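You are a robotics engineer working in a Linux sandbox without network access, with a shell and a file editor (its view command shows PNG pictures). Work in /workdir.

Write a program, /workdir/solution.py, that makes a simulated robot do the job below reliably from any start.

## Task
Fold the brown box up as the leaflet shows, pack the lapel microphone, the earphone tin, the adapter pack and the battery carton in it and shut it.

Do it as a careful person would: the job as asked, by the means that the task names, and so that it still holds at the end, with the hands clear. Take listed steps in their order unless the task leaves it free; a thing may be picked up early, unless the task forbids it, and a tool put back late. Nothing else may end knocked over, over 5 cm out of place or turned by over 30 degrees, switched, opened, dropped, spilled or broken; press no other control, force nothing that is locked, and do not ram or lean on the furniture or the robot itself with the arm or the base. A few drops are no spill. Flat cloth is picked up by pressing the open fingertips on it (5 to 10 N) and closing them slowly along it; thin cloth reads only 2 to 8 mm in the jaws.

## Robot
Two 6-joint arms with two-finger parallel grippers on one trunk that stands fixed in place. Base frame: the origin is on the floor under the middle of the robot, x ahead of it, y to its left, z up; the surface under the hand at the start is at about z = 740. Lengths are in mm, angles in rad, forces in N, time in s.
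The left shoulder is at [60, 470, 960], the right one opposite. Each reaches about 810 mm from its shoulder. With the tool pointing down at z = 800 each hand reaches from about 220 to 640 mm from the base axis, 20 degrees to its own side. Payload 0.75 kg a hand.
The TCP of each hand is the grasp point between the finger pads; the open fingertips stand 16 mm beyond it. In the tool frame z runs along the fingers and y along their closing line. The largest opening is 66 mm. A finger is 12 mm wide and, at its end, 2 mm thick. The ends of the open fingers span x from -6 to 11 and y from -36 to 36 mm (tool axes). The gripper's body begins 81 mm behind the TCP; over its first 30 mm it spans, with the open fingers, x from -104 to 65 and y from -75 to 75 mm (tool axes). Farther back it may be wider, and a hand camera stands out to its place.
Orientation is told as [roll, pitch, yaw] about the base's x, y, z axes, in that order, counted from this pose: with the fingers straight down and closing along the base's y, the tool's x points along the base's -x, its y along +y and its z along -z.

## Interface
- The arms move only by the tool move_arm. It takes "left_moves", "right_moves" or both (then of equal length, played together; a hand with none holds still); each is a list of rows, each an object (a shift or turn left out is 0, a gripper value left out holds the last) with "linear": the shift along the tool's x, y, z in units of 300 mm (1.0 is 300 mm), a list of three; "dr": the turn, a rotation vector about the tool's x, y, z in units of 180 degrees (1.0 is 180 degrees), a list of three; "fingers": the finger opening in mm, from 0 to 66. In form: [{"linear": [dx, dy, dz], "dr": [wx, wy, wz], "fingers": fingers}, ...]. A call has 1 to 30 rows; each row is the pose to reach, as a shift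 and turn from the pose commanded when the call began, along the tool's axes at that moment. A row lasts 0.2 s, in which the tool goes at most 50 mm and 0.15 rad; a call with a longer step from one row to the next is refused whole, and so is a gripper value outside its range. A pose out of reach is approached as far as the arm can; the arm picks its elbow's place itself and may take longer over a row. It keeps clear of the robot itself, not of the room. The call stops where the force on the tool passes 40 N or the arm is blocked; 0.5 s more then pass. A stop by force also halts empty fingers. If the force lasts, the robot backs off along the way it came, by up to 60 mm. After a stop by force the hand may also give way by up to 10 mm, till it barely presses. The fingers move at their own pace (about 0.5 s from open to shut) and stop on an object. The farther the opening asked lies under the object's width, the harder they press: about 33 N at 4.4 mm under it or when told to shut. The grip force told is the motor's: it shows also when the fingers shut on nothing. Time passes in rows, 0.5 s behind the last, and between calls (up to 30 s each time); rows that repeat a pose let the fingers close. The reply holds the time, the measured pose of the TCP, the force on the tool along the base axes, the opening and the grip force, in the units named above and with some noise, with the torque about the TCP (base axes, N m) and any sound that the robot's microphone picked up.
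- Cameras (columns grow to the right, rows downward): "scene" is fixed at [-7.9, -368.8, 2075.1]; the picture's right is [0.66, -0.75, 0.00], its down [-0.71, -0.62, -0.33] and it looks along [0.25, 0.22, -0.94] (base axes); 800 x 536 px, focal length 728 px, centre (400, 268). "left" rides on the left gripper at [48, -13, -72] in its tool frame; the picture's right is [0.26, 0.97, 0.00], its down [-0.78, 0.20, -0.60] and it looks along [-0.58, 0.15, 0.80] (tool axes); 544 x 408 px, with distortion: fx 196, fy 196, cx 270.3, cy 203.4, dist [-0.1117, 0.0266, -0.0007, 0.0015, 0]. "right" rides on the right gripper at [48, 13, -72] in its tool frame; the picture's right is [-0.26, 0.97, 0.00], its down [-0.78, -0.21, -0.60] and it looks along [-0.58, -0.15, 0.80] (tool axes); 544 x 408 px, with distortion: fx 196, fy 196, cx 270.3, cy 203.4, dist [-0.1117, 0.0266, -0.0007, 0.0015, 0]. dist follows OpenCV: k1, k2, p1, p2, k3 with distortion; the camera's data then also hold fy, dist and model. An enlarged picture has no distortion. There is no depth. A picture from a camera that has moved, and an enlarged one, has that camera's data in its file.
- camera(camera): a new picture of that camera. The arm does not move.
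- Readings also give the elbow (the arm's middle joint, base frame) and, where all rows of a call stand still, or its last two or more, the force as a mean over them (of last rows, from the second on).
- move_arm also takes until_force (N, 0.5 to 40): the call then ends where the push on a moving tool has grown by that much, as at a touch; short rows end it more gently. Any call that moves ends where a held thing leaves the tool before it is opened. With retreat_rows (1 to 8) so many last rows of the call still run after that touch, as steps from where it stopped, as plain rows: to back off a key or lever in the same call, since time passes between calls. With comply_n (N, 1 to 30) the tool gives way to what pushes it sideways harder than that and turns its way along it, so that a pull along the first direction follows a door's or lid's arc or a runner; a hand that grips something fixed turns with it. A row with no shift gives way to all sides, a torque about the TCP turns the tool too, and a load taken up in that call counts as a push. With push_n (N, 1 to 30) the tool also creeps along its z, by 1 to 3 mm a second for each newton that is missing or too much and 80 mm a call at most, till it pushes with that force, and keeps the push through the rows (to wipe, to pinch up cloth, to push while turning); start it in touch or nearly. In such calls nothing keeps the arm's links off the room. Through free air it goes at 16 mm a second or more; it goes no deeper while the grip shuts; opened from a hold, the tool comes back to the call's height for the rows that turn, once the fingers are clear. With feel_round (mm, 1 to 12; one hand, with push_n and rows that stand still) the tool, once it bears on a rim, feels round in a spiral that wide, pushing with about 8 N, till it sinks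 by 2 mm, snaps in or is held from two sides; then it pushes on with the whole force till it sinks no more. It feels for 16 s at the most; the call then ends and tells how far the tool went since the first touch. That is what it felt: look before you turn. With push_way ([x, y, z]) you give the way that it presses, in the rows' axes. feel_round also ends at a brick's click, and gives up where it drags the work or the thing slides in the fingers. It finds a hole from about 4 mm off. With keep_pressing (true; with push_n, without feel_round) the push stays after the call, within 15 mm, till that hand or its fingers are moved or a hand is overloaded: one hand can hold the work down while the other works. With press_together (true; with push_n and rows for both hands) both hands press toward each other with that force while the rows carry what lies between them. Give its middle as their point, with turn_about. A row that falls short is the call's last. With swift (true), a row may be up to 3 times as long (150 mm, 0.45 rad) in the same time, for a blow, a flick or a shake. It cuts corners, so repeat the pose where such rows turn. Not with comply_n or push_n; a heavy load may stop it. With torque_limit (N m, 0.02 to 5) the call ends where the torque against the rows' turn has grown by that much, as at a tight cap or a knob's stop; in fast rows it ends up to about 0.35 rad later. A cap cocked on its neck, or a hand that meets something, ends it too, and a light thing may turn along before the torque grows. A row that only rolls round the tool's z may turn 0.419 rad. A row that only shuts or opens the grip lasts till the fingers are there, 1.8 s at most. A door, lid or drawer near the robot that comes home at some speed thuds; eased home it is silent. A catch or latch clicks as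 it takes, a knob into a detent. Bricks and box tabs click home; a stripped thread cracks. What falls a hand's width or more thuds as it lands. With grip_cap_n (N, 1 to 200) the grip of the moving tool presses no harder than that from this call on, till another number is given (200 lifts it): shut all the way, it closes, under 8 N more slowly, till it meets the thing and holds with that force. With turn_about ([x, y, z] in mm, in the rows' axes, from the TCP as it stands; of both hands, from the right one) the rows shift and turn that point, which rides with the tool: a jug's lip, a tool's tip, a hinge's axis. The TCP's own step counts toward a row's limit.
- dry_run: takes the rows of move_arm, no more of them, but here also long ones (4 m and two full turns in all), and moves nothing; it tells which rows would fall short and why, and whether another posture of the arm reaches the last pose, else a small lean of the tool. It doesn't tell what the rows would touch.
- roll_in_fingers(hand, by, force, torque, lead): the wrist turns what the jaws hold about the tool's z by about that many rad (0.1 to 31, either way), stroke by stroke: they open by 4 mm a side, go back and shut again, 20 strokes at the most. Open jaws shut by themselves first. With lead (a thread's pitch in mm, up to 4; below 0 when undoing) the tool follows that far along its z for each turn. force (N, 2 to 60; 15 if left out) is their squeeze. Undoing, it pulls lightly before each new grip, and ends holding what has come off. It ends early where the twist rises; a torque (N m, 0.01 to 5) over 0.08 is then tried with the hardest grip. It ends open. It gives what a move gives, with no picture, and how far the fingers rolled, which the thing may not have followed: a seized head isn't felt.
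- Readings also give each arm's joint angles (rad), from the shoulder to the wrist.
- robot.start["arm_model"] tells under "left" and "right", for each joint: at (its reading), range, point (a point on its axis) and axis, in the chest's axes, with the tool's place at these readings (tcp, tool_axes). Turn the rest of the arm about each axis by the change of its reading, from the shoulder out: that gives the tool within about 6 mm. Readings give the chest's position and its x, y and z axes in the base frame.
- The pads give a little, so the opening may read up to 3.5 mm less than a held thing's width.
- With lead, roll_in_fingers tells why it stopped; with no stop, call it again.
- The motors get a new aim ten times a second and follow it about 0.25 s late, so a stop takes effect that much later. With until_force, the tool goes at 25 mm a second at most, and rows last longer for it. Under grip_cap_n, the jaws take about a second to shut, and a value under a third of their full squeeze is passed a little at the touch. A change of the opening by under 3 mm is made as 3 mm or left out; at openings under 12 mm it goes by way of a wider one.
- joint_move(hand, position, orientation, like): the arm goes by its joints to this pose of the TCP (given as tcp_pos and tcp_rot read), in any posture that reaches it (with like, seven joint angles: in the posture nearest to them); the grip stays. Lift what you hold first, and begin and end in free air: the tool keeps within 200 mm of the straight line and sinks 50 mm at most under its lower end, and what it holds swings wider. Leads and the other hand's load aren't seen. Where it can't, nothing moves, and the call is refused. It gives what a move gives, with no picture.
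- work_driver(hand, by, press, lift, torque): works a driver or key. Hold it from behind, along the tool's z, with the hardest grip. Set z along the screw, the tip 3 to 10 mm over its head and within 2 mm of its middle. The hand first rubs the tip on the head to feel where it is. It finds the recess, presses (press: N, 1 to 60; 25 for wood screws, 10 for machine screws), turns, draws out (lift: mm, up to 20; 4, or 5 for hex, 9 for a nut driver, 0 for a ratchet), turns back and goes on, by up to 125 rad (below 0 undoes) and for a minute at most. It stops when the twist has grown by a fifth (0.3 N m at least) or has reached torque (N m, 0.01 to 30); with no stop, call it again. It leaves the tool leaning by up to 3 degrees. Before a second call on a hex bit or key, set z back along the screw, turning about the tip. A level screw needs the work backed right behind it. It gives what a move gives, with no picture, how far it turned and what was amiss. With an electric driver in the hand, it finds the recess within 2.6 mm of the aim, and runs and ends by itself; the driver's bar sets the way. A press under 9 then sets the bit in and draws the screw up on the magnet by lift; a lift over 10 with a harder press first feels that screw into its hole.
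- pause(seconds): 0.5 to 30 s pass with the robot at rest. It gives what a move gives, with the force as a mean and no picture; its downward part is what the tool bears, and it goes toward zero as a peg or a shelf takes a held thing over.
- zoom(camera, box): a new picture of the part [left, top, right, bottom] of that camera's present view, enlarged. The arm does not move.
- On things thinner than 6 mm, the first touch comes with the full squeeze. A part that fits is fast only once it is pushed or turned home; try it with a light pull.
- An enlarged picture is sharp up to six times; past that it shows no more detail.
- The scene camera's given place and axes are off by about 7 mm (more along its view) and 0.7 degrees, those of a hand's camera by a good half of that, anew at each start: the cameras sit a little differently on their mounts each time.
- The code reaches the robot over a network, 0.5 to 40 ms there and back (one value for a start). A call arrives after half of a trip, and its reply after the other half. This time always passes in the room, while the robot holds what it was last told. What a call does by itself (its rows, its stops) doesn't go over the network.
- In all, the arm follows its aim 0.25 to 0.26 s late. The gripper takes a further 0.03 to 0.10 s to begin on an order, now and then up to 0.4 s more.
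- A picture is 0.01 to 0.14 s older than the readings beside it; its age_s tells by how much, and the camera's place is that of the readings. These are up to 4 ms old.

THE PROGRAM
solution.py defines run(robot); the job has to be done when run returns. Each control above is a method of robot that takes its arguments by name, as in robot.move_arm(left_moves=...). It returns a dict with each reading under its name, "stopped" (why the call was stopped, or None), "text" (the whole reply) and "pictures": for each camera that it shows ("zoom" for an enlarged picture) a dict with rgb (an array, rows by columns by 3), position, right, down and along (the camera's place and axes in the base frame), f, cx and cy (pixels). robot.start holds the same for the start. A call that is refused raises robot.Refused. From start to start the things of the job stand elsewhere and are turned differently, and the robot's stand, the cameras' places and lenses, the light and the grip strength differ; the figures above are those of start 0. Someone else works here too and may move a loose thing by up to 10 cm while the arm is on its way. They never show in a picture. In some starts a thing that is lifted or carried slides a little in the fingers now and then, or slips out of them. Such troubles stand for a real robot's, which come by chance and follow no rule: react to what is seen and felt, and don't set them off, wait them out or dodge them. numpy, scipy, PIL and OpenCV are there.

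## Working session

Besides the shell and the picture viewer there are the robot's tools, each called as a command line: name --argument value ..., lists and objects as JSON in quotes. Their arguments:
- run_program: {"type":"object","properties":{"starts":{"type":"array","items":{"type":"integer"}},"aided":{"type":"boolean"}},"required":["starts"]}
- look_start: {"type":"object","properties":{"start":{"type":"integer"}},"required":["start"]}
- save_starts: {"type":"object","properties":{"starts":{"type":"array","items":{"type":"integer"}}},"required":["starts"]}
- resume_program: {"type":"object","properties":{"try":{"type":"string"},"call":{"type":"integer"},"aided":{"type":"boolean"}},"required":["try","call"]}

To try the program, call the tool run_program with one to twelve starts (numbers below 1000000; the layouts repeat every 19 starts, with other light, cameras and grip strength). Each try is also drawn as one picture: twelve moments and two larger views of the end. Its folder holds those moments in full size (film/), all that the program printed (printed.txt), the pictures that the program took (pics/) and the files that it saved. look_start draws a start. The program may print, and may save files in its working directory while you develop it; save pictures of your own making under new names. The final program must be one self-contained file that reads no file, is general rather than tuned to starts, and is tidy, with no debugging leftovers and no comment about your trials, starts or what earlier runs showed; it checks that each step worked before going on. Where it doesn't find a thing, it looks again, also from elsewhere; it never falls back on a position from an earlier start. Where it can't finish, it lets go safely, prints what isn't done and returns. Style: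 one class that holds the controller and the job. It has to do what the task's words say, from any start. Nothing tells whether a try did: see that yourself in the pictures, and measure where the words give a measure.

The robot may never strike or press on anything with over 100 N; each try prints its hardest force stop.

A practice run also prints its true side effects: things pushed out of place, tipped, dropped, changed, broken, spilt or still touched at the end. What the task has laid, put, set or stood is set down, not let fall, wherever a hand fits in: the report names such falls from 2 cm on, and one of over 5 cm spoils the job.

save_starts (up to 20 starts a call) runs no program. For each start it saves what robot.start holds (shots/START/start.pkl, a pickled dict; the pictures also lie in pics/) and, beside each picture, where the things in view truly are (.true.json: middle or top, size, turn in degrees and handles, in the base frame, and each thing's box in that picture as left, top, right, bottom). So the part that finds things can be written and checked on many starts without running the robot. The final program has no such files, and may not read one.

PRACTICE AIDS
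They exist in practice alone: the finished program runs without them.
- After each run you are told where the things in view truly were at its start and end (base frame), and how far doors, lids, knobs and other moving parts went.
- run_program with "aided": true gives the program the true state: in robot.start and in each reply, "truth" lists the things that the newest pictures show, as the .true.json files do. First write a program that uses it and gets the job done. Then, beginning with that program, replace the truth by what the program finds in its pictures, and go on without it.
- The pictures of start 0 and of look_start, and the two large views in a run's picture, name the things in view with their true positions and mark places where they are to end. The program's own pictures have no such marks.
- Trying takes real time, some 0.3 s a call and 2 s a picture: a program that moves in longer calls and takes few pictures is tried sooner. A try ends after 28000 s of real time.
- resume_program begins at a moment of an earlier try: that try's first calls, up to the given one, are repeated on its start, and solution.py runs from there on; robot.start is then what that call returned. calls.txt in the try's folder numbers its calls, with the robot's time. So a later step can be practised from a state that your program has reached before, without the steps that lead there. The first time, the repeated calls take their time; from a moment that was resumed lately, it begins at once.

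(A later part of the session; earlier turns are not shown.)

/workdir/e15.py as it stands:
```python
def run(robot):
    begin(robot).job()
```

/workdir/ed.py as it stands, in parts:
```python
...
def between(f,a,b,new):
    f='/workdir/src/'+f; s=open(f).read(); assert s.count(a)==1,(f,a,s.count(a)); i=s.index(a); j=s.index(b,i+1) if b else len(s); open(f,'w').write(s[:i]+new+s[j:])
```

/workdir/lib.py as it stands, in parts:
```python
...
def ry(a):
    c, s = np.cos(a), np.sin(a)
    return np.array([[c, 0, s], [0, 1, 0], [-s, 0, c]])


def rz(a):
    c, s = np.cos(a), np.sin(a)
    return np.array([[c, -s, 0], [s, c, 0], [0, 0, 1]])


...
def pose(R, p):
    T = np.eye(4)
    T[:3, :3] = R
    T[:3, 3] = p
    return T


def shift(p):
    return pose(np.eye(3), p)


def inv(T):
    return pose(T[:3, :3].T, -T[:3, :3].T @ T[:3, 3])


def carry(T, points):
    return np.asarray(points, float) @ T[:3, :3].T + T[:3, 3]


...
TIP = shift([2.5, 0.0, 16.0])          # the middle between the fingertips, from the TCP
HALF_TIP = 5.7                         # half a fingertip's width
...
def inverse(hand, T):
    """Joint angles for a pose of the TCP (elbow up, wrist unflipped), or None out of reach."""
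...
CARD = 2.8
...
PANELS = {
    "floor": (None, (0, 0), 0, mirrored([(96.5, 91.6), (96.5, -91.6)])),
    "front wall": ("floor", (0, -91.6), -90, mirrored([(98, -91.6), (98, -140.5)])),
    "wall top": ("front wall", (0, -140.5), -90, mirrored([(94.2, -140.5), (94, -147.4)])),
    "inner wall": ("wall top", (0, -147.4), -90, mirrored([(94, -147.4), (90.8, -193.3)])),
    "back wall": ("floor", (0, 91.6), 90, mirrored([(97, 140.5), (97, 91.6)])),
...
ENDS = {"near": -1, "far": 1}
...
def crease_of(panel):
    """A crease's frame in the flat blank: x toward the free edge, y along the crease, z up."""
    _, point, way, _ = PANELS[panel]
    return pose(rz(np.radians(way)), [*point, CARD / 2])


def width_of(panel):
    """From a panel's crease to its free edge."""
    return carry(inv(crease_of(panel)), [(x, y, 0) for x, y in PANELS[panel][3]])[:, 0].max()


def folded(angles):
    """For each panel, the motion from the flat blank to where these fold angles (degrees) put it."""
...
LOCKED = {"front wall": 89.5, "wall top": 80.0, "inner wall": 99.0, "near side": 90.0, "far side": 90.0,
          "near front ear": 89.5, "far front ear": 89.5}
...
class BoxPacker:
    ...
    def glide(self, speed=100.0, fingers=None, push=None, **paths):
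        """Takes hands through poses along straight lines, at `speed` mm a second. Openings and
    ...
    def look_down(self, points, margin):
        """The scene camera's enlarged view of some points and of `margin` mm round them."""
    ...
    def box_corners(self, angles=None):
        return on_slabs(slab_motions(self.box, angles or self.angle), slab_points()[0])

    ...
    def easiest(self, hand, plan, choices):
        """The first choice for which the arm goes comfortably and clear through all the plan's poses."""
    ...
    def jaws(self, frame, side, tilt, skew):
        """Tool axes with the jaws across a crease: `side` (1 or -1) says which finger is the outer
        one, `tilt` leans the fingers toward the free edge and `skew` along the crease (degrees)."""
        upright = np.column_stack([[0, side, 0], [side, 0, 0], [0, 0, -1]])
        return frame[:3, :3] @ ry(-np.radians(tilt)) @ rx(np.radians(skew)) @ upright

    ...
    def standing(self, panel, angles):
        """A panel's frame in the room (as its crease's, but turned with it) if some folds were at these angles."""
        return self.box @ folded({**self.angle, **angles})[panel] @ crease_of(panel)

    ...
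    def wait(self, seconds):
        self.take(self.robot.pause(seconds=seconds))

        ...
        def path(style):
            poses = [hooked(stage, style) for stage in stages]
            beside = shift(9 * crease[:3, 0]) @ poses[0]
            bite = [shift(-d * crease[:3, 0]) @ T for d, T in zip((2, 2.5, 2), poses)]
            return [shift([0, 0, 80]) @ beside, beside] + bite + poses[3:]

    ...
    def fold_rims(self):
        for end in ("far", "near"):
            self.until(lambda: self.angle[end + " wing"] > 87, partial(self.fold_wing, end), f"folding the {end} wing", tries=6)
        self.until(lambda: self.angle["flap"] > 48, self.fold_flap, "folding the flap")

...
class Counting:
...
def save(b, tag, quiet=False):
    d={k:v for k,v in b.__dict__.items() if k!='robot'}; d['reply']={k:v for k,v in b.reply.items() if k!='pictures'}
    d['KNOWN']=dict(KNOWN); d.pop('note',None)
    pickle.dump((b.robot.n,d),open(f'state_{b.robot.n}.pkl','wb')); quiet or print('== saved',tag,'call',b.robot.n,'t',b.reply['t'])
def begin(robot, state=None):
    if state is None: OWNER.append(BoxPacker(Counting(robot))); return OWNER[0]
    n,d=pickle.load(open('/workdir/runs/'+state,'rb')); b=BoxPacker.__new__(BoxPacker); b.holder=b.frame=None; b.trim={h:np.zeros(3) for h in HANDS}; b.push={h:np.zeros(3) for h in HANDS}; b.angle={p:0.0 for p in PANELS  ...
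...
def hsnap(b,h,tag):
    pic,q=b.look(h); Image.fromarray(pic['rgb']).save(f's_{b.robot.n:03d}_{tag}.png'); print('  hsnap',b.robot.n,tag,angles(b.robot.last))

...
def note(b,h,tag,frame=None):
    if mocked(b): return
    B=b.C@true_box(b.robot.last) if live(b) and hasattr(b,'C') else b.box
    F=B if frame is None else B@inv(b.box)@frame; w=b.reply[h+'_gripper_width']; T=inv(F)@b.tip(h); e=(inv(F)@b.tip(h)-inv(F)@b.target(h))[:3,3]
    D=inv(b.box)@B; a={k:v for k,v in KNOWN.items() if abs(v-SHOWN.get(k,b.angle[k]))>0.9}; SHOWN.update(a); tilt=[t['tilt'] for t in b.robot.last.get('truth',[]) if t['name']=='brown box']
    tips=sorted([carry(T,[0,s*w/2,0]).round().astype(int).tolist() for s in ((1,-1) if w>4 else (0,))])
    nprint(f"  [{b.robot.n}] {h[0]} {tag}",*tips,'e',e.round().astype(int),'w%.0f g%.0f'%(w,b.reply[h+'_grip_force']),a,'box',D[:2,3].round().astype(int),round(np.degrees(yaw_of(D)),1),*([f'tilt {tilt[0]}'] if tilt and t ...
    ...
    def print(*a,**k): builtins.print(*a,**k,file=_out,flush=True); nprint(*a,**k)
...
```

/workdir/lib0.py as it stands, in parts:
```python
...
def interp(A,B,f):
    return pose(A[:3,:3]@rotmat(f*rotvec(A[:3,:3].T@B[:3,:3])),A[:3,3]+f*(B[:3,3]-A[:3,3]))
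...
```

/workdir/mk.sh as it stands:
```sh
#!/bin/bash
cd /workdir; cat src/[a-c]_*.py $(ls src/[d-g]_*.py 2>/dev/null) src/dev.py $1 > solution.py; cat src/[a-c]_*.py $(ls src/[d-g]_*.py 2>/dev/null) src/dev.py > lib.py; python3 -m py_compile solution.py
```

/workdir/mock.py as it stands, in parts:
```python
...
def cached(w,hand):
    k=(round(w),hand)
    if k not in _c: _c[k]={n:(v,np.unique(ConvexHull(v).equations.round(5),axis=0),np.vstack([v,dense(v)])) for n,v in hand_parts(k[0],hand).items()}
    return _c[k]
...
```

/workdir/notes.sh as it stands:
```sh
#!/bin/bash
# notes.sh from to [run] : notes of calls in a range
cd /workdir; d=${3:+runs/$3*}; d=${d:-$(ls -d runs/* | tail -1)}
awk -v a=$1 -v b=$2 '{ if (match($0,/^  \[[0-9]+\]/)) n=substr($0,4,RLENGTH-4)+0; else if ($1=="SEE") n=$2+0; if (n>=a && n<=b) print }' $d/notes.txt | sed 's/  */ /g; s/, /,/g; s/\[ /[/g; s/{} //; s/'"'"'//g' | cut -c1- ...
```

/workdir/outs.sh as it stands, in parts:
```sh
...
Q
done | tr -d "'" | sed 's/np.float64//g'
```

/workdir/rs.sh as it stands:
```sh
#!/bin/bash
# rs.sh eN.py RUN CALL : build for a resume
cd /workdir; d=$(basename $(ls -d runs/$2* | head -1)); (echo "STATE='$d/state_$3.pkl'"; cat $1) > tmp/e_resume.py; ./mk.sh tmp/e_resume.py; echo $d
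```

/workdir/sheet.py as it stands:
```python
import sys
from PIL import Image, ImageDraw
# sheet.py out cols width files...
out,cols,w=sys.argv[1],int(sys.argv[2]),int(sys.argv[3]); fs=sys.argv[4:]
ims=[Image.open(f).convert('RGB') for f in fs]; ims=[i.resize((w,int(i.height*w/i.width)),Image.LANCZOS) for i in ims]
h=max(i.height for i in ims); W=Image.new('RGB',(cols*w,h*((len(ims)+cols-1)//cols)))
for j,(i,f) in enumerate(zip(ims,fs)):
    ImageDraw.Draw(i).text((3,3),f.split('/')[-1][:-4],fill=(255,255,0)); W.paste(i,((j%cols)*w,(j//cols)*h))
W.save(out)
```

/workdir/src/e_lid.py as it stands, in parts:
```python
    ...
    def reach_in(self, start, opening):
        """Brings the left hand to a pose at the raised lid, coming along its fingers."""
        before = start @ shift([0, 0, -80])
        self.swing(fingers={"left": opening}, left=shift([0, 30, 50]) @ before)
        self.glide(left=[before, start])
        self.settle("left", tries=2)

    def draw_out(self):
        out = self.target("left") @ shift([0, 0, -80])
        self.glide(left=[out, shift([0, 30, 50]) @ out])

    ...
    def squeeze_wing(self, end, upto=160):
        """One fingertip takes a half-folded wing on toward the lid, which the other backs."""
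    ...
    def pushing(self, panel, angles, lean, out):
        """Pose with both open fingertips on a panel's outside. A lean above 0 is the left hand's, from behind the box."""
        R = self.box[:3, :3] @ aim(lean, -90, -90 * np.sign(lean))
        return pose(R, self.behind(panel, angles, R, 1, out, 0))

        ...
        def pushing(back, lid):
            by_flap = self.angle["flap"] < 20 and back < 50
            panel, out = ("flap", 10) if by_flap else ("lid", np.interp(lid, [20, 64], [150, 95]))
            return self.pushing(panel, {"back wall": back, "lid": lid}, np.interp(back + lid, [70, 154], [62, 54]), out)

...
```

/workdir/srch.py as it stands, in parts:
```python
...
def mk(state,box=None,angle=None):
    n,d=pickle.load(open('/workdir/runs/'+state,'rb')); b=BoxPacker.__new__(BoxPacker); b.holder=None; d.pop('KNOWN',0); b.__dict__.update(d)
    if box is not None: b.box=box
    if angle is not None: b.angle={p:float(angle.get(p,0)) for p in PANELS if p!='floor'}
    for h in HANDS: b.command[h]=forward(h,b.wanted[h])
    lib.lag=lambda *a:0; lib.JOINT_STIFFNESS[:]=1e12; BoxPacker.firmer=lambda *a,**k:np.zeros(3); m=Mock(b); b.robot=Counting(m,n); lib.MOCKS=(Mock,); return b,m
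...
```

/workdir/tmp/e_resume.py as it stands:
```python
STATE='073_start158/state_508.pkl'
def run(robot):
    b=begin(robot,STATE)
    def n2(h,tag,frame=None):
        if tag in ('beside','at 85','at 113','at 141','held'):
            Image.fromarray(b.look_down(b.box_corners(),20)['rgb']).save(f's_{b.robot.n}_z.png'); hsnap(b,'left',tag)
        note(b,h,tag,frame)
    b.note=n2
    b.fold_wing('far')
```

View /workdir/tmp/a.png

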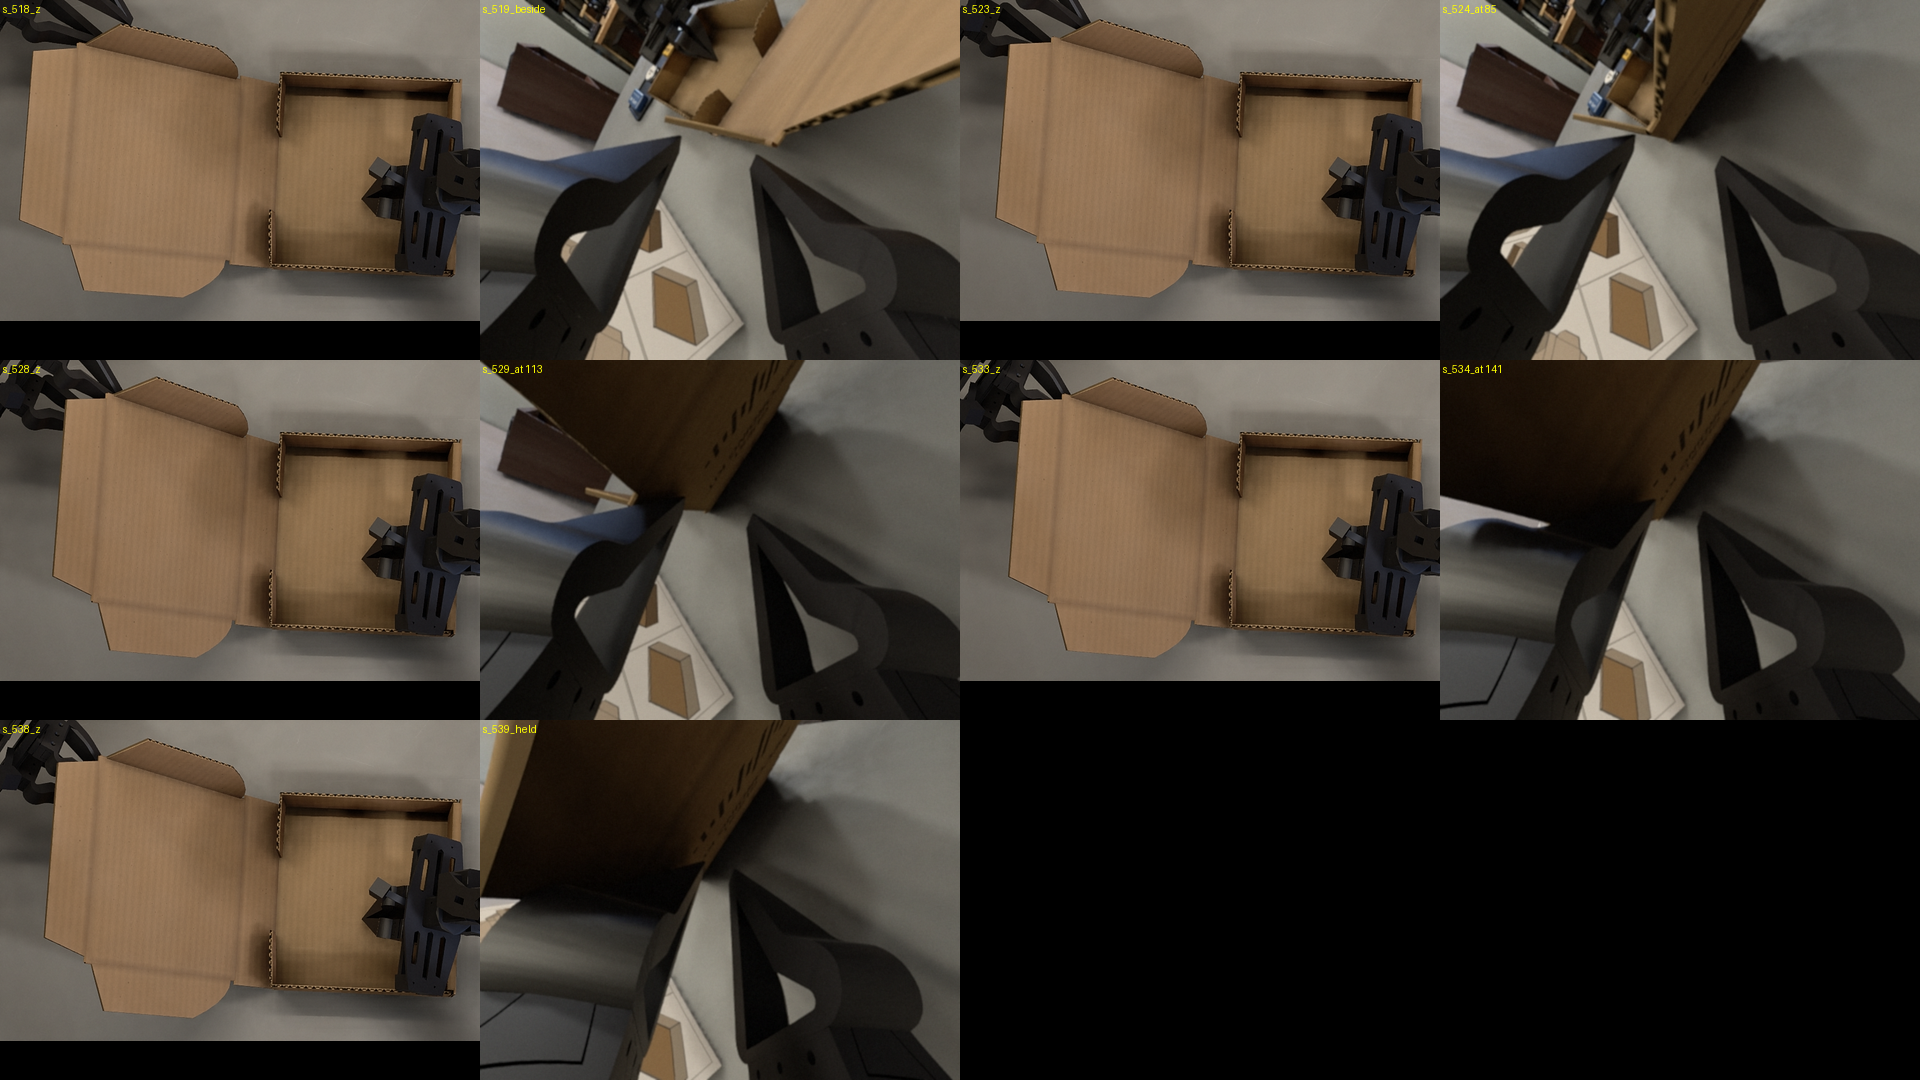

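```bash
cd /workdir && python3 - <<'E'
from ed import *
between('e_lid.py','    def squeeze_wing(','    def pushing(self, panel','''    def squeeze_wing(self, end, upto=160):
        """One fingertip backs the lid, lifting it a little, while the other presses the edge of a half-folded wing toward it."""
        panel, s = end + " wing", ENDS[end]
        crease = self.standing(panel, {"back wall": self.angle["back wall"] + 2, panel: 0})

        def squeezing(angle, style):
            """The hand's pose and opening."""
            side, skew = style
            slant = np.interp(angle, [70, 160], [48, 75])
            R = self.jaws(np.eye(4), side, 180 + slant, -s * skew)
            on_edge = ry(-np.radians(angle)) @ [width_of(panel), 50 * s, -CARD / 2] + ry(-np.radians(slant)) @ [0, 0, 5]
            opening = min((on_edge[2] + CARD / 2 + HALF_TIP * abs(R[2, 0])) / abs(R[2, 1]), 66)
            return crease @ pose(R, on_edge) @ shift([0, side * opening / 2, 0]), opening

        angles = np.linspace(self.angle[panel], upto, 10)
        styles = [(side, skew) for skew in (62, 68, 74) for side in (1, -1)]
        style = self.easiest("left", lambda k: [squeezing(a, k)[0] @ shift([0, 0, z]) for a in angles[::3] for z in (0, -40)], styles)
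        poses, openings = zip(*[squeezing(a, style) for a in angles])
        wide = poses[0] @ shift([0, -style[0] * (66 - openings[0]) / 2, 0])
        self.reach_in(wide, 66)
        self.note("left", "beside", crease)
        for a, T, w in zip(angles, poses, openings):
            self.glide(speed=30, fingers={"left": [w]}, left=T)
            self.note("left", f"at {a:.0f}", crease)
        self.wait(8)
        self.note("left", "held", crease)
        self.glide(speed=60, fingers={"left": [*openings[-2:0:-1], 66]}, left=[*poses[-2:0:-1], wide])
        self.note("left", "back", crease)
        self.draw_out()
        self.angle[panel] = 0.63 * (upto - 9)

''')
E
./mk.sh e15.py; python3 mock2.py 430 640 -55 0 39 | sed 's/np.float64//g'
cat > tmp/t.py <<'E'
import sys; sys.path.insert(0,'/workdir')
from srch import *
A={**LOCKED,'back wall':40,'far wing':70,'near wing':70}
for x,y in ((430,-55),(410,-55),(430,-85),(460,-55)):
  b,m=mk('045_start14/state_553.pkl',pose(rz(0),[x,y,740]),A)
  for s,panel in ((1,'far wing'),):
    crease=b.crease(panel)
    for skew in (62,68,74):
      for side in (1,-1):
        o=[]
        for angle in (70,160):
            slant = np.interp(angle, [70, 160], [48, 75]); R = b.jaws(np.eye(4), side, 180 + slant, -s * skew)
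            E=ry(-np.radians(angle)) @ [41, 50 * s, 0]; T=crease@pose(R,E)@shift([0,side*20,0])
            for z in (0,-80):
                q=inverse('left',T@shift([0,0,z])@inv(TIP)); o.append(None if q is None else np.degrees(q[2:]).round().astype(int).tolist())
        print(x,y,skew,side,o)
E
python3 tmp/t.py
```

```text
tip left(40,(-82))15.8 right(6,90,90)20.5 {}
back wall right(32,(85))13.8 {}
twist far right(32,(85))13.8 left(-1,75)6.2 {}
squeeze far right(32,(85))13.8 left(1,62)9.2 {'l flap/rail': (5.2, 75)}
twist near right(32,(85))13.8 left(-1,-75)9.4 {}
squeeze near right(32,(85))13.8 left(1,62)21.2 {'l flap/rail': (5.3, 120)}
flap right(32,(85))13.8 left(-1,25)4.1 {}
430 -55 62 1 [[60, 69, 90, 26], [51, 66, 99, 29], [68, 57, 90, -1], [56, 55, 101, 4]]
430 -55 62 -1 [[61, 69, 90, -155], [53, 66, 99, -151], [70, 57, 90, 179], [58, 55, 100, -177]]
430 -55 68 1 [[66, 67, 83, 24], [61, 63, 92, 27], [76, 58, 83, -3], [68, 54, 93, 0]]
430 -55 68 -1 [[68, 67, 83, -156], [62, 63, 92, -153], [77, 58, 82, 177], [70, 54, 92, 180]]
430 -55 74 1 [[72, 65, 77, 24], [69, 61, 86, 26], [82, 58, 75, -5], [78, 54, 85, -2]]
430 -55 74 -1 [[73, 65, 77, -156], [70, 61, 85, -154], [84, 59, 75, 175], [79, 54, 84, 177]]
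410 -55 62 1 [[68, 69, 88, 22], [61, 66, 97, 25], [75, 57, 88, -3], [65, 54, 98, 1]]
410 -55 62 -1 [[70, 69, 88, -158], [63, 66, 97, -155], [77, 58, 87, 176], [67, 54, 98, -180]]
410 -55 68 1 [[74, 67, 82, 21], [69, 63, 90, 23], [82, 58, 80, -5], [75, 54, 90, -2]]
410 -55 68 -1 [[75, 67, 81, -159], [70, 63, 90, -157], [84, 58, 80, 174], [77, 54, 90, 177]]
410 -55 74 1 [[79, 65, 75, 21], [76, 61, 84, 23], [88, 59, 73, -7], [84, 55, 83, -5]]
410 -55 74 -1 [[80, 66, 75, -159], [77, 61, 84, -157], [90, 60, 73, 172], [86, 55, 82, 175]]
430 -85 62 1 [[57, 70, 88, 28], [49, 67, 97, 31], [65, 59, 89, 2], [54, 56, 99, 7]]
430 -85 62 -1 [[58, 70, 88, -152], [51, 67, 96, -149], [67, 59, 88, -178], [56, 56, 99, -174]]
430 -85 68 1 [[63, 68, 81, 27], [59, 64, 90, 29], [73, 59, 81, 0], [66, 55, 91, 3]]
430 -85 68 -1 [[64, 68, 81, -153], [61, 64, 90, -151], [74, 59, 81, 179], [68, 55, 90, -178]]
430 -85 74 1 [[69, 65, 75, 27], [67, 62, 83, 28], [80, 60, 73, -2], [76, 55, 82, 0]]
430 -85 74 -1 [[70, 65, 75, -153], [69, 62, 83, -152], [81, 60, 73, 177], [78, 56, 82, 180]]
460 -55 62 1 [[44, 69, 93, 33], [28, 68, 104, 40], [55, 57, 94, 5], [38, 56, 106, 11]]
460 -55 62 -1 [[46, 69, 93, -148], [32, 68, 103, -141], [57, 57, 94, -176], [41, 56, 105, -170]]
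460 -55 68 1 [[53, 66, 87, 31], [45, 64, 96, 34], [64, 57, 86, 2], [55, 54, 97, 5]]
460 -55 68 -1 [[54, 66, 86, -150], [47, 64, 96, -147], [66, 57, 86, -179], [57, 54, 96, -175]]
460 -55 74 1 [[60, 63, 80, 29], [56, 61, 89, 31], [72, 57, 78, -1], [67, 54, 88, 2]]
460 -55 74 -1 [[61, 63, 80, -151], [57, 61, 89, -149], [74, 57, 78, 179], [69, 54, 87, -179]]
```

```bash
cd /workdir && cat > e23.py <<'E'
def run(robot):
    b=begin(robot,STATE)
    def n2(h,tag,frame=None):
        if tag in ('beside','held') and b.robot.n<545:
            Image.fromarray(b.look_down(b.box_corners(),20)['rgb']).save(f's_{b.robot.n}_z.png'); hsnap(b,'left',tag)
        note(b,h,tag,frame)
    b.note=n2
    try: b.fold_rims(); save(b,'rims')
    except GiveUp as e: print('GIVEUP',e)
E
./rs.sh e23.py 073_start158 508
```

```text
073_start158
```

resume_program --try "073_start158" --call 508 --aided true

```text
start 158: the program ran to its end; ended at 1213 s after 179 calls; force stops 0; side effects: none; picture: runs/075_start158/film.png
truly, at the start (base frame, mm): brown box middle [469.0, -11.0, 741.0], turned -10.0 degrees; lapel microphone middle [556.0, -283.0, 754.0], turned -93.0 degrees; brown box inside top [469.0, -9.0, 743.0], turned -10.0 degrees; earphone tin middle [476.0, -273.0, 754.0], turned -96.0 degrees; adapter pack middle [401.0, -265.0, 754.0], turned -99.0 degrees; battery carton middle [335.0, -257.0, 753.0], turned -92.0 degrees; brown box left side middle [349.0, 11.0, 741.0], turned to 0.0 degrees (shut 90.0, open 0.0); brown box left front ear middle [329.0, -105.0, 741.0], turned to -0.0 degrees (shut 90.0, open 0.0); brown box left back ear middle [370.0, 124.0, 741.0], turned to 0.0 degrees (shut 90.0, open 0.0); goods tray middle [449.0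, -270.0, 745.0], turned -96.0 degrees; brown box inner wall middle [438.0, -180.0, 741.0], turned to 0.0 degrees (shut 90.0, open 0.0); brown box front wall middle [448.0, -125.0, 741.0], turned to -0.0 degrees (shut 90.0, open 0.0); brown box wall top middle [443.0, -153.0, 741.0], turned to -0.0 degrees (shut 90.0, open 0.0); brown box back wall middle [489.0, 104.0, 741.0], turned to -0.0 degrees (shut 90.0, open 0.0); brown box left lid wing middle [400.0, 236.0, 741.0], turned to 0.0 degrees (shut 90.0, open 0.0); brown box right side middle [588.0, -32.0, 741.0], turned to 0.0 degrees (shut 90.0, open 0.0)
truly, at the end (base frame, mm): brown box middle [429.0, -49.0, 741.0], turned 17.0 degrees; lapel microphone middle [556.0, -283.0, 754.0], turned -93.0 degrees; brown box inside top [428.0, -48.0, 743.0], turned 17.0 degrees; earphone tin middle [476.0, -273.0, 754.0], turned -96.0 degrees; adapter pack middle [401.0, -265.0, 754.0], turned -99.0 degrees; battery carton middle [335.0, -257.0, 753.0], turned -92.0 degrees; brown box lid flap middle [346.0, 215.0, 898.0], turned to 0.2 degrees (shut 90.0, open 0.0); goods tray middle [449.0, -270.0, 745.0], turned -96.0 degrees; brown box lid middle [370.0, 137.0, 828.0], turned to 1.8 degrees (shut 90.0, open 0.0); brown box right lid wing middle [467.0, 158.0, 844.0], turned to 70.9 degrees (shut 90.0, open 0.0)
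truly, parts that move: brown box left side turns from 90 (shut) to 0 (open) degrees: 0 at the start, 0 to 89.6 on the way, 89.5 at the end; brown box left front ear turns from 90 (shut) to 0 (open) degrees: -0 at the start, -0 to 89.6 on the way, 89.6 at the end; brown box left back ear turns from 90 (shut) to 0 (open) degrees: 0 at the start, 0 to 86 on the way, 86 at the end; brown box inner wall turns from 90 (shut) to 0 (open) degrees: 0 at the start, 0 to 98.5 on the way, 98.3 at the end; brown box front wall turns from 90 (shut) to 0 (open) degrees: -0 at the start, -0 to 89.5 on the way, 89.5 at the end; brown box wall top turns from 90 (shut) to 0 (open) degrees: -0 at the start, -0 to 80.8 on the way, 80.8 at the end; brown box back wall turns from 90 (shut) to 0 (open) degrees: -0 at the start, -0 to 44 on the way, 38.7 at the end; brown box left lid wing turns from 90 (shut) to 0 (open) degrees: 0 at the start, 0 to 0.3 on the way, 0.2 at the end
```

```bash
cd /workdir && ./outs.sh 1 | cut -c1-200; ./notes.sh 500 700 | grep -v "^SEE\|hsnap"| head -80; python3 sheet.py tmp/a.png 4 480 $(ls runs/075_start158/s_* | head -8)
```

```text
== runs/075_start158
      hsnap 519 beside {far wing: 69.2, inner wall: 98.5, near side: 89.6, front wall: 89.5, wall top: 80.5, flap: 0.7, lid: 1.8, near back ear: 85.
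      hsnap 533 held {far wing: 106.7, near side: 89.6, inner wall: 98.5, front wall: 89.5, flap: 0.6, wall top: 80.6, near front ear: 89.6, lid: 0.
  fold_wing_far 508 -> 430 -54 1.9 {front wall: 90, wall top: 80, inner wall: 99, back wall: 41, near side: 90, near front ear: 90, near back ear: 85, far side: 90, far front ear: 90, far back ear: 89
  fold_wing_far 540 -> 430 -52 2.8 {far wing: 59} 
  fold_wing_far 567 -> 429 -48 7.4  
  fold_wing_far 597 -> 427 -49 11.6 {far wing: 72} 
  fold_wing_far 626 -> 426 -50 13.1 {far wing: 64} 
  fold_wing_far 657 -> 424 -49 17.3 {far wing: 73} 
    GIVEUP folding the far wing didnt work
  steps 6 slides 0
 [519] l beside [-32,52,-7] [13,52,42] e [0 0 0] w66 g0 {back wall: 40.8,lid: 1.8,far back ear: 88.9,far wing: 69.2} box [0 -2] -0.4
 [520] l at 71 [-31,52,-6] [11,52,41] e [1 0 0] w63 g0 box [0 -2] -0.4
 [521] l at 81 [-35,52,-7] [3,52,41] e [1 0 -1] w61 g9 {far wing: 74.6} box [0 -2] -0.4
 slip 522
 [523] l at 91 [-35,52,-7] [-4,52,42] e [-1 2 -2] w58 g27 {lid: -1.2,far wing: 73.5} box [-1 -1] 0.4
 [524] l at 101 [-36,52,-6] [-6,52,44] e [3 2 0] w58 g9 {far wing: 75.0} box [-1 -1] 0.4
 [525] l at 110 [-34,52,-6] [-10,53,43] e [2 3 -1] w55 g13 {far wing: 81.7} box [-1 -1] 1.4
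 [526] l at 120 [-35,52,-5] [-16,53,43] e [2 3 0] w52 g19 {far wing: 88.1} box [-1 0] 1.6
 [527] l at 130 [-34,52,-6] [-20,53,40] e [2 4 0] w48 g29 {far wing: 94.3} box [-2 0] 2.2
 [528] l at 140 [-35,52,-7] [-24,53,37] e [2 4 0] w46 g28 {lid: -0.0,far wing: 98.1} box [-2 0] 2.2
 [529] l at 150 [-35,52,-8] [-26,53,35] e [3 4 2] w44 g30 {lid: 1.6,far wing: 101.9} box [-2 0] 2.4
 [530] l at 160 [-35,52,-9] [-30,53,33] e [2 4 3] w42 g28 {lid: 3.1,far wing: 106.0} box [-2 0] 2.4
 [533] l held [-35,52,-6] [-30,53,34] e [1 4 5] w41 g27 {lid: 0.8} box [-2 0] 2.7
 [534] l back [-18,47,-1] [24,45,50] e [0 -1 2] w66 g0 {lid: 2.2,far wing: 63.6} box [-2 0] 2.7
STEP fold_wing_far 540
 easiest right (32,np.int64(85)) 15.2
 easiest left (1,62) 12.5
 [548] l beside [-27,51,-6] [17,51,44] e [0 1 0] w66 g0 {near back ear: 86.0,back wall: 39.1} box [-1 0] -0.4
 [549] l at 66 [-28,49,-7] [13,49,38] e [0 -2 -2] w61 g1 box [-1 0] -0.4
 [550] l at 77 [-29,50,-8] [10,51,40] e [2 1 -3] w61 g1 {far wing: 67.4} box [-1 0] -0.1
 [551] l at 87 [-33,52,-7] [3,52,42] e [2 2 -3] w61 g1 {far wing: 72.1} box [-1 0] 0.1
 slip 552
 [553] l at 97 [-35,53,-3] [-2,53,45] e [3 4 0] w58 g0 {far wing: 62.8} box [0 0] 0.6
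 [554] l at 108 [-39,50,-2] [-11,50,44] e [2 1 1] w54 g0 {far wing: 61.6} box [0 0] 0.6
 [555] l at 118 [-41,49,-2] [-17,49,41] e [2 0 1] w49 g0 box [0 0] 0.6
 [556] l at 129 [-42,50,-1] [-23,49,38] e [3 0 2] w43 g0 box [0 0] 0.6
 [557] l at 139 [-43,51,-1] [-29,51,32] e [3 1 2] w36 g0 box [0 0] 0.6
 [558] l at 150 [-45,51,-1] [-36,51,25] e [1 1 1] w28 g0 box [0 0] 0.6
 [559] l at 160 [-44,52,0] [-39,52,19] e [1 3 2] w20 g0 box [0 0] 0.6
 [560] l held [-44,53,2] [-39,53,21] e [2 4 4] w20 g0 box [0 0] 0.5
 [561] l back [-23,50,-2] [22,49,46] e [1 0 1] w66 g0 {far wing: 55.7} box [0 0] 0.5
STEP fold_wing_far 567
 easiest right (32,np.int64(85)) 16.0
 easiest left (1,62) 12.7
 [577] l beside [-20,51,-7] [25,51,41] e [1 0 -2] w66 g0 {back wall: 41.8} box [0 -1] -0.1
 [578] l at 59 [-21,51,-6] [18,51,35] e [0 0 -1] w57 g10 {far wing: 57.1} box [0 -1] -0.1
 [579] l at 70 [-30,52,-7] [13,52,38] e [0 1 -2] w63 g2 {lid: 0.9,far wing: 60.1} box [-1 -1] -0.1
 slip 580
 [581] l at 81 [-30,49,-5] [8,48,45] e [-3 1 -2] w62 g0 {back wall: 42.9,far wing: 61.3} box [-1 1] 1.8
 [582] l at 93 [-31,50,-8] [2,49,41] e [-1 2 -6] w59 g2 {back wall: 41.8,far wing: 66.9} box [-1 1] 1.8
 slip 583
 [584] l at 104 [-31,50,-8] [-6,50,40] e [0 3 -6] w54 g26 {back wall: 43.3,lid: -1.4,far wing: 77.9} box [0 1] 2.4
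 [585] l at 115 [-31,49,-7] [-7,49,41] e [3 3 -4] w54 g19 {far wing: 78.9} box [-1 1] 2.7
 [586] l at 126 [-31,50,-7] [-13,50,40] e [3 4 -3] w50 g29 {far wing: 86.5} box [-1 1] 3.1
 [587] l at 138 [-30,50,-7] [-17,51,38] e [3 4 -2] w48 g28 {far wing: 91.5} box [-1 1] 3.6
 [588] l at 149 [-31,50,-10] [-19,51,35] e [4 4 -1] w46 g29 {back wall: 41.0,lid: 0.7,far wing: 95.2} box [-1 2] 3.6
 [589] l at 160 [-29,49,-8] [-22,50,34] e [3 4 2] w43 g29 {far wing: 99.9} box [-2 2] 4.1
 [590] l held [-30,50,-7] [-23,50,35] e [1 5 3] w43 g28 {back wall: 42.0} box [-2 2] 4.2
 [591] l back [-4,43,-2] [39,39,48] e [-2 -2 -3] w66 g0 {back wall: 43.6,lid: 2.1,far wing: 59.4} box [-2 2] 4.2
STEP fold_wing_far 597
 easiest right (32,np.int64(85)) 19.5
 easiest left (1,62) 19.4
 [606] l beside [-25,51,-6] [21,51,42] e [0 -1 0] w66 g0 {back wall: 38.3} box [0 -2] -0.4
 [607] l at 62 [-24,51,-7] [17,50,35] e [1 -1 -2] w59 g0 box [0 -2] -0.4
 [608] l at 73 [-29,52,-7] [14,52,39] e [5 0 -1] w62 g0 {far wing: 60.5} box [0 -2] -0.4
 [609] l at 84 [-29,51,-4] [9,50,43] e [3 0 0] w61 g0 box [-1 -1] 0.8
 slip 610
 [611] l at 94 [-29,51,-7] [4,51,42] e [4 2 -4] w58 g2 {far wing: 68.2} box [-1 0] 1.3
 slip 612
 [613] l at 105 [-30,52,-7] [-6,52,40] e [2 3 -4] w53 g26 {lid: -0.7,far wing: 79.4} box [-1 -1] 2.0
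 [614] l at 116 [-29,52,-6] [-6,51,42] e [5 3 -1] w53 g19 {lid: 0.6} box [-1 -1] 2.5
 [615] l at 127 [-27,51,-6] [-10,51,40] e [5 3 -1] w50 g30 {far wing: 87.1} box [-2 -1] 3.2
 [616] l at 138 [-29,51,-8] [-15,52,37] e [6 3 -1] w48 g29 {lid: 2.2,far wing: 92.0} box [-2 -1] 3.2
 [617] l at 149 [-29,51,-9] [-18,52,35] e [5 3 0] w45 g29 {lid: 4.6,far wing: 96.8} box [-2 -1] 3.5
 [618] l at 160 [-28,51,-9] [-21,51,33] e [5 3 3] w43 g30 {far wing: 100.7} box [-2 -1] 3.7
 [619] l held [-29,51,-7] [-22,52,35] e [4 3 5] w43 g29 {lid: 3.2} box [-2 -1] 3.8
 [620] l back [-3,47,-5] [40,44,45] e [2 -1 -4] w66 g0 {back wall: 42.5,far wing: 69.5} box [-2 -1] 3.8
STEP fold_wing_far 626
 easiest right (32,np.int64(85)) 19.1
 easiest left (1,62) 25.4
 [636] l beside [-31,55,-1] [14,54,47] e [1 4 4] w66 g0 {lid: 2.3} box [0 -1] -0.2
 [637] l at 72 [-31,55,-1] [13,54,45] e [1 4 4] w63 g0 box [0 -1] -0.2
 [638] l at 81 [-34,56,-3] [6,55,44] e [2 5 2] w62 g8 {back wall: 43.9,lid: 0.0,far wing: 74.7} box [0 -1] -0.2
 slip 639
 slip 640
 [641] l at 91 [-33,56,-5] [1,56,43] e [3 6 -1] w59 g2 {far wing: 81.5} box [-1 -1] 0.2
 slip 642
 [643] l at 101 [-36,58,-3] [-5,57,45] e [1 7 1] w56 g0 {lid: 1.3,far wing: 69.5} box [0 -1] 1.2
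 [644] l at 111 [-38,55,-1] [-11,55,44] e [1 5 3] w52 g0 box [0 -1] 1.2
 [645] l at 121 [-40,56,-2] [-18,55,40] e [1 6 1] w48 g0 {back wall: 42.7} box [0 -1] 1.2
```

View /workdir/tmp/a.png

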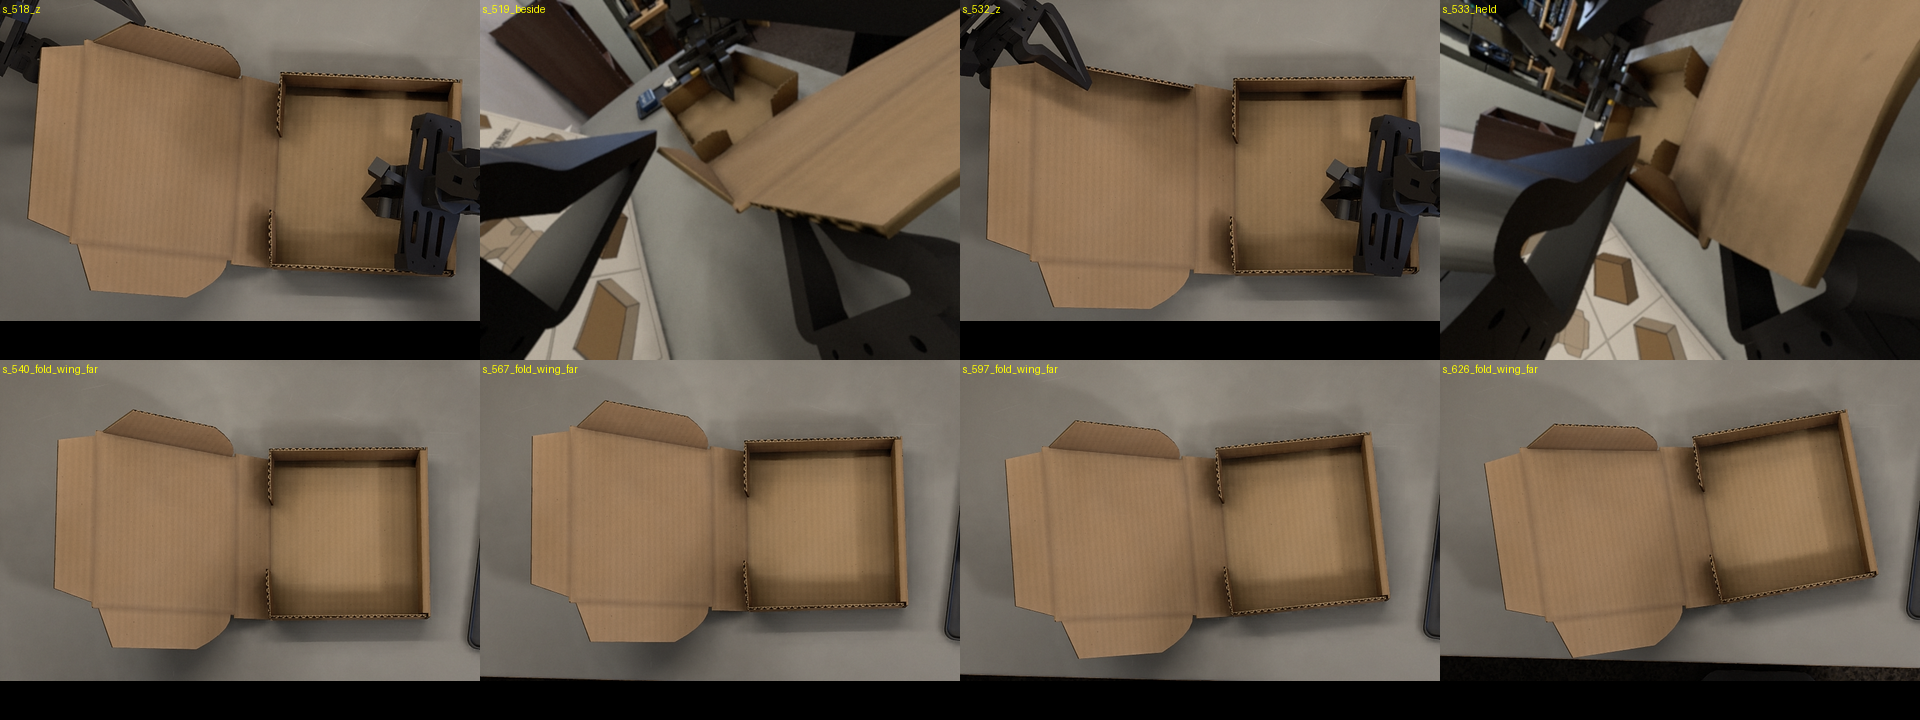

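```bash
cd /workdir && cat > tmp/t.py <<'E'
import sys; sys.path.insert(0,'/workdir')
from srch import *
for out,along in ((30,54),(33,56),(34,58),(36,58)):
  for skew in (45,55,62,70,78):
    o=[]
    for th in (140,150,156):
        A={'far wing':th}; F=folded({p:A.get(p,0) for p in PANELS})['far wing']@crease_of('far wing'); side=1
        R = rz(np.radians(skew)) @ np.column_stack([[0, -side, 0], [0, 0, side], [-1, 0, 0]])
        T=F@pose(R,[out,along,0])@inv(TIP)
        r={}
        for n,(v,E,p) in cached(3,'left').items():
            p=carry(T,p)
            for pan in ('lid','flap'):
                ins=np.array([cv2.pointPolygonTest(np.float32(PANELS[pan][3]),(float(x),float(y)),False)>=0 for x,y in p[:,:2]])
                if ins.any(): r[pan]=min(r.get(pan,99),round(float(p[ins,2].min()-2.8),1))
        o.append(r)
    print(out,along,skew,o)
E
python3 tmp/t.py
```

```text
30 54 45 [{'lid': 12.1, 'flap': -5.6}, {'lid': 5.0, 'flap': -25.2}, {'lid': 0.6, 'flap': -36.6}]
30 54 55 [{'lid': 8.9, 'flap': -5.6}, {'lid': 2.5, 'flap': -25.2}, {'lid': -1.4, 'flap': -36.6}]
30 54 62 [{'lid': 6.5, 'flap': -5.2}, {'lid': 0.7, 'flap': -24.9}, {'lid': -2.9, 'flap': -36.4}]
30 54 70 [{'lid': 3.9, 'flap': -5.6}, {'lid': -1.4, 'flap': -12.6}, {'lid': -4.6, 'flap': -16.7}]
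30 54 78 [{'lid': 1.1, 'flap': -12.2}, {'lid': -3.5, 'flap': -17.7}, {'lid': -6.3, 'flap': -20.9}]
33 56 45 [{'lid': 14.0, 'flap': -2.5}, {'lid': 6.5, 'flap': -22.8}, {'lid': 1.8, 'flap': -34.7}]
33 56 55 [{'lid': 10.8, 'flap': -3.6}, {'lid': 4.0, 'flap': -23.7}, {'lid': -0.2, 'flap': -35.4}]
33 56 62 [{'lid': 8.5, 'flap': -0.2}, {'lid': 2.2, 'flap': -21.0}, {'lid': -1.7, 'flap': -33.2}]
33 56 70 [{'lid': 5.8, 'flap': -3.5}, {'lid': 0.1, 'flap': -10.9}, {'lid': -3.4, 'flap': -15.3}]
33 56 78 [{'lid': 3.2, 'flap': -10.0}, {'lid': -2.0, 'flap': -16.0}, {'lid': -5.0, 'flap': -19.4}]
34 58 45 [{'lid': 14.7, 'flap': -0.5}, {'lid': 7.0, 'flap': -21.2}, {'lid': 2.2, 'flap': -33.4}]
34 58 55 [{'lid': 12.7, 'flap': -0.1}, {'lid': 6.2, 'flap': -20.9}, {'lid': 1.7, 'flap': -33.2}]
34 58 62 [{'lid': 10.6, 'flap': 0.5}, {'lid': 4.5, 'flap': -20.5}, {'lid': 0.3, 'flap': -32.8}]
34 58 70 [{'lid': 8.1, 'flap': -2.5}, {'lid': 2.5, 'flap': -10.0}, {'lid': -1.2, 'flap': -14.3}]
34 58 78 [{'lid': 3.8, 'flap': -9.1}, {'lid': -1.5, 'flap': -15.2}, {'lid': -4.6, 'flap': -18.7}]
36 58 45 [{'lid': 16.0, 'flap': 0.8}, {'lid': 8.0, 'flap': -20.2}, {'lid': 3.0, 'flap': -32.6}]
36 58 55 [{'lid': 14.0, 'flap': 1.2}, {'lid': 7.2, 'flap': -19.9}, {'lid': 2.5, 'flap': -32.4}]
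36 58 62 [{'lid': 11.9, 'flap': 1.7}, {'lid': 5.5, 'flap': -19.5}, {'lid': 1.2, 'flap': -32.0}]
36 58 70 [{'lid': 9.4, 'flap': -1.2}, {'lid': 3.5, 'flap': -9.0}, {'lid': -0.4, 'flap': -13.5}]
36 58 78 [{'lid': 5.1, 'flap': -7.8}, {'lid': -0.5, 'flap': -14.2}, {'lid': -3.8, 'flap': -17.9}]
```

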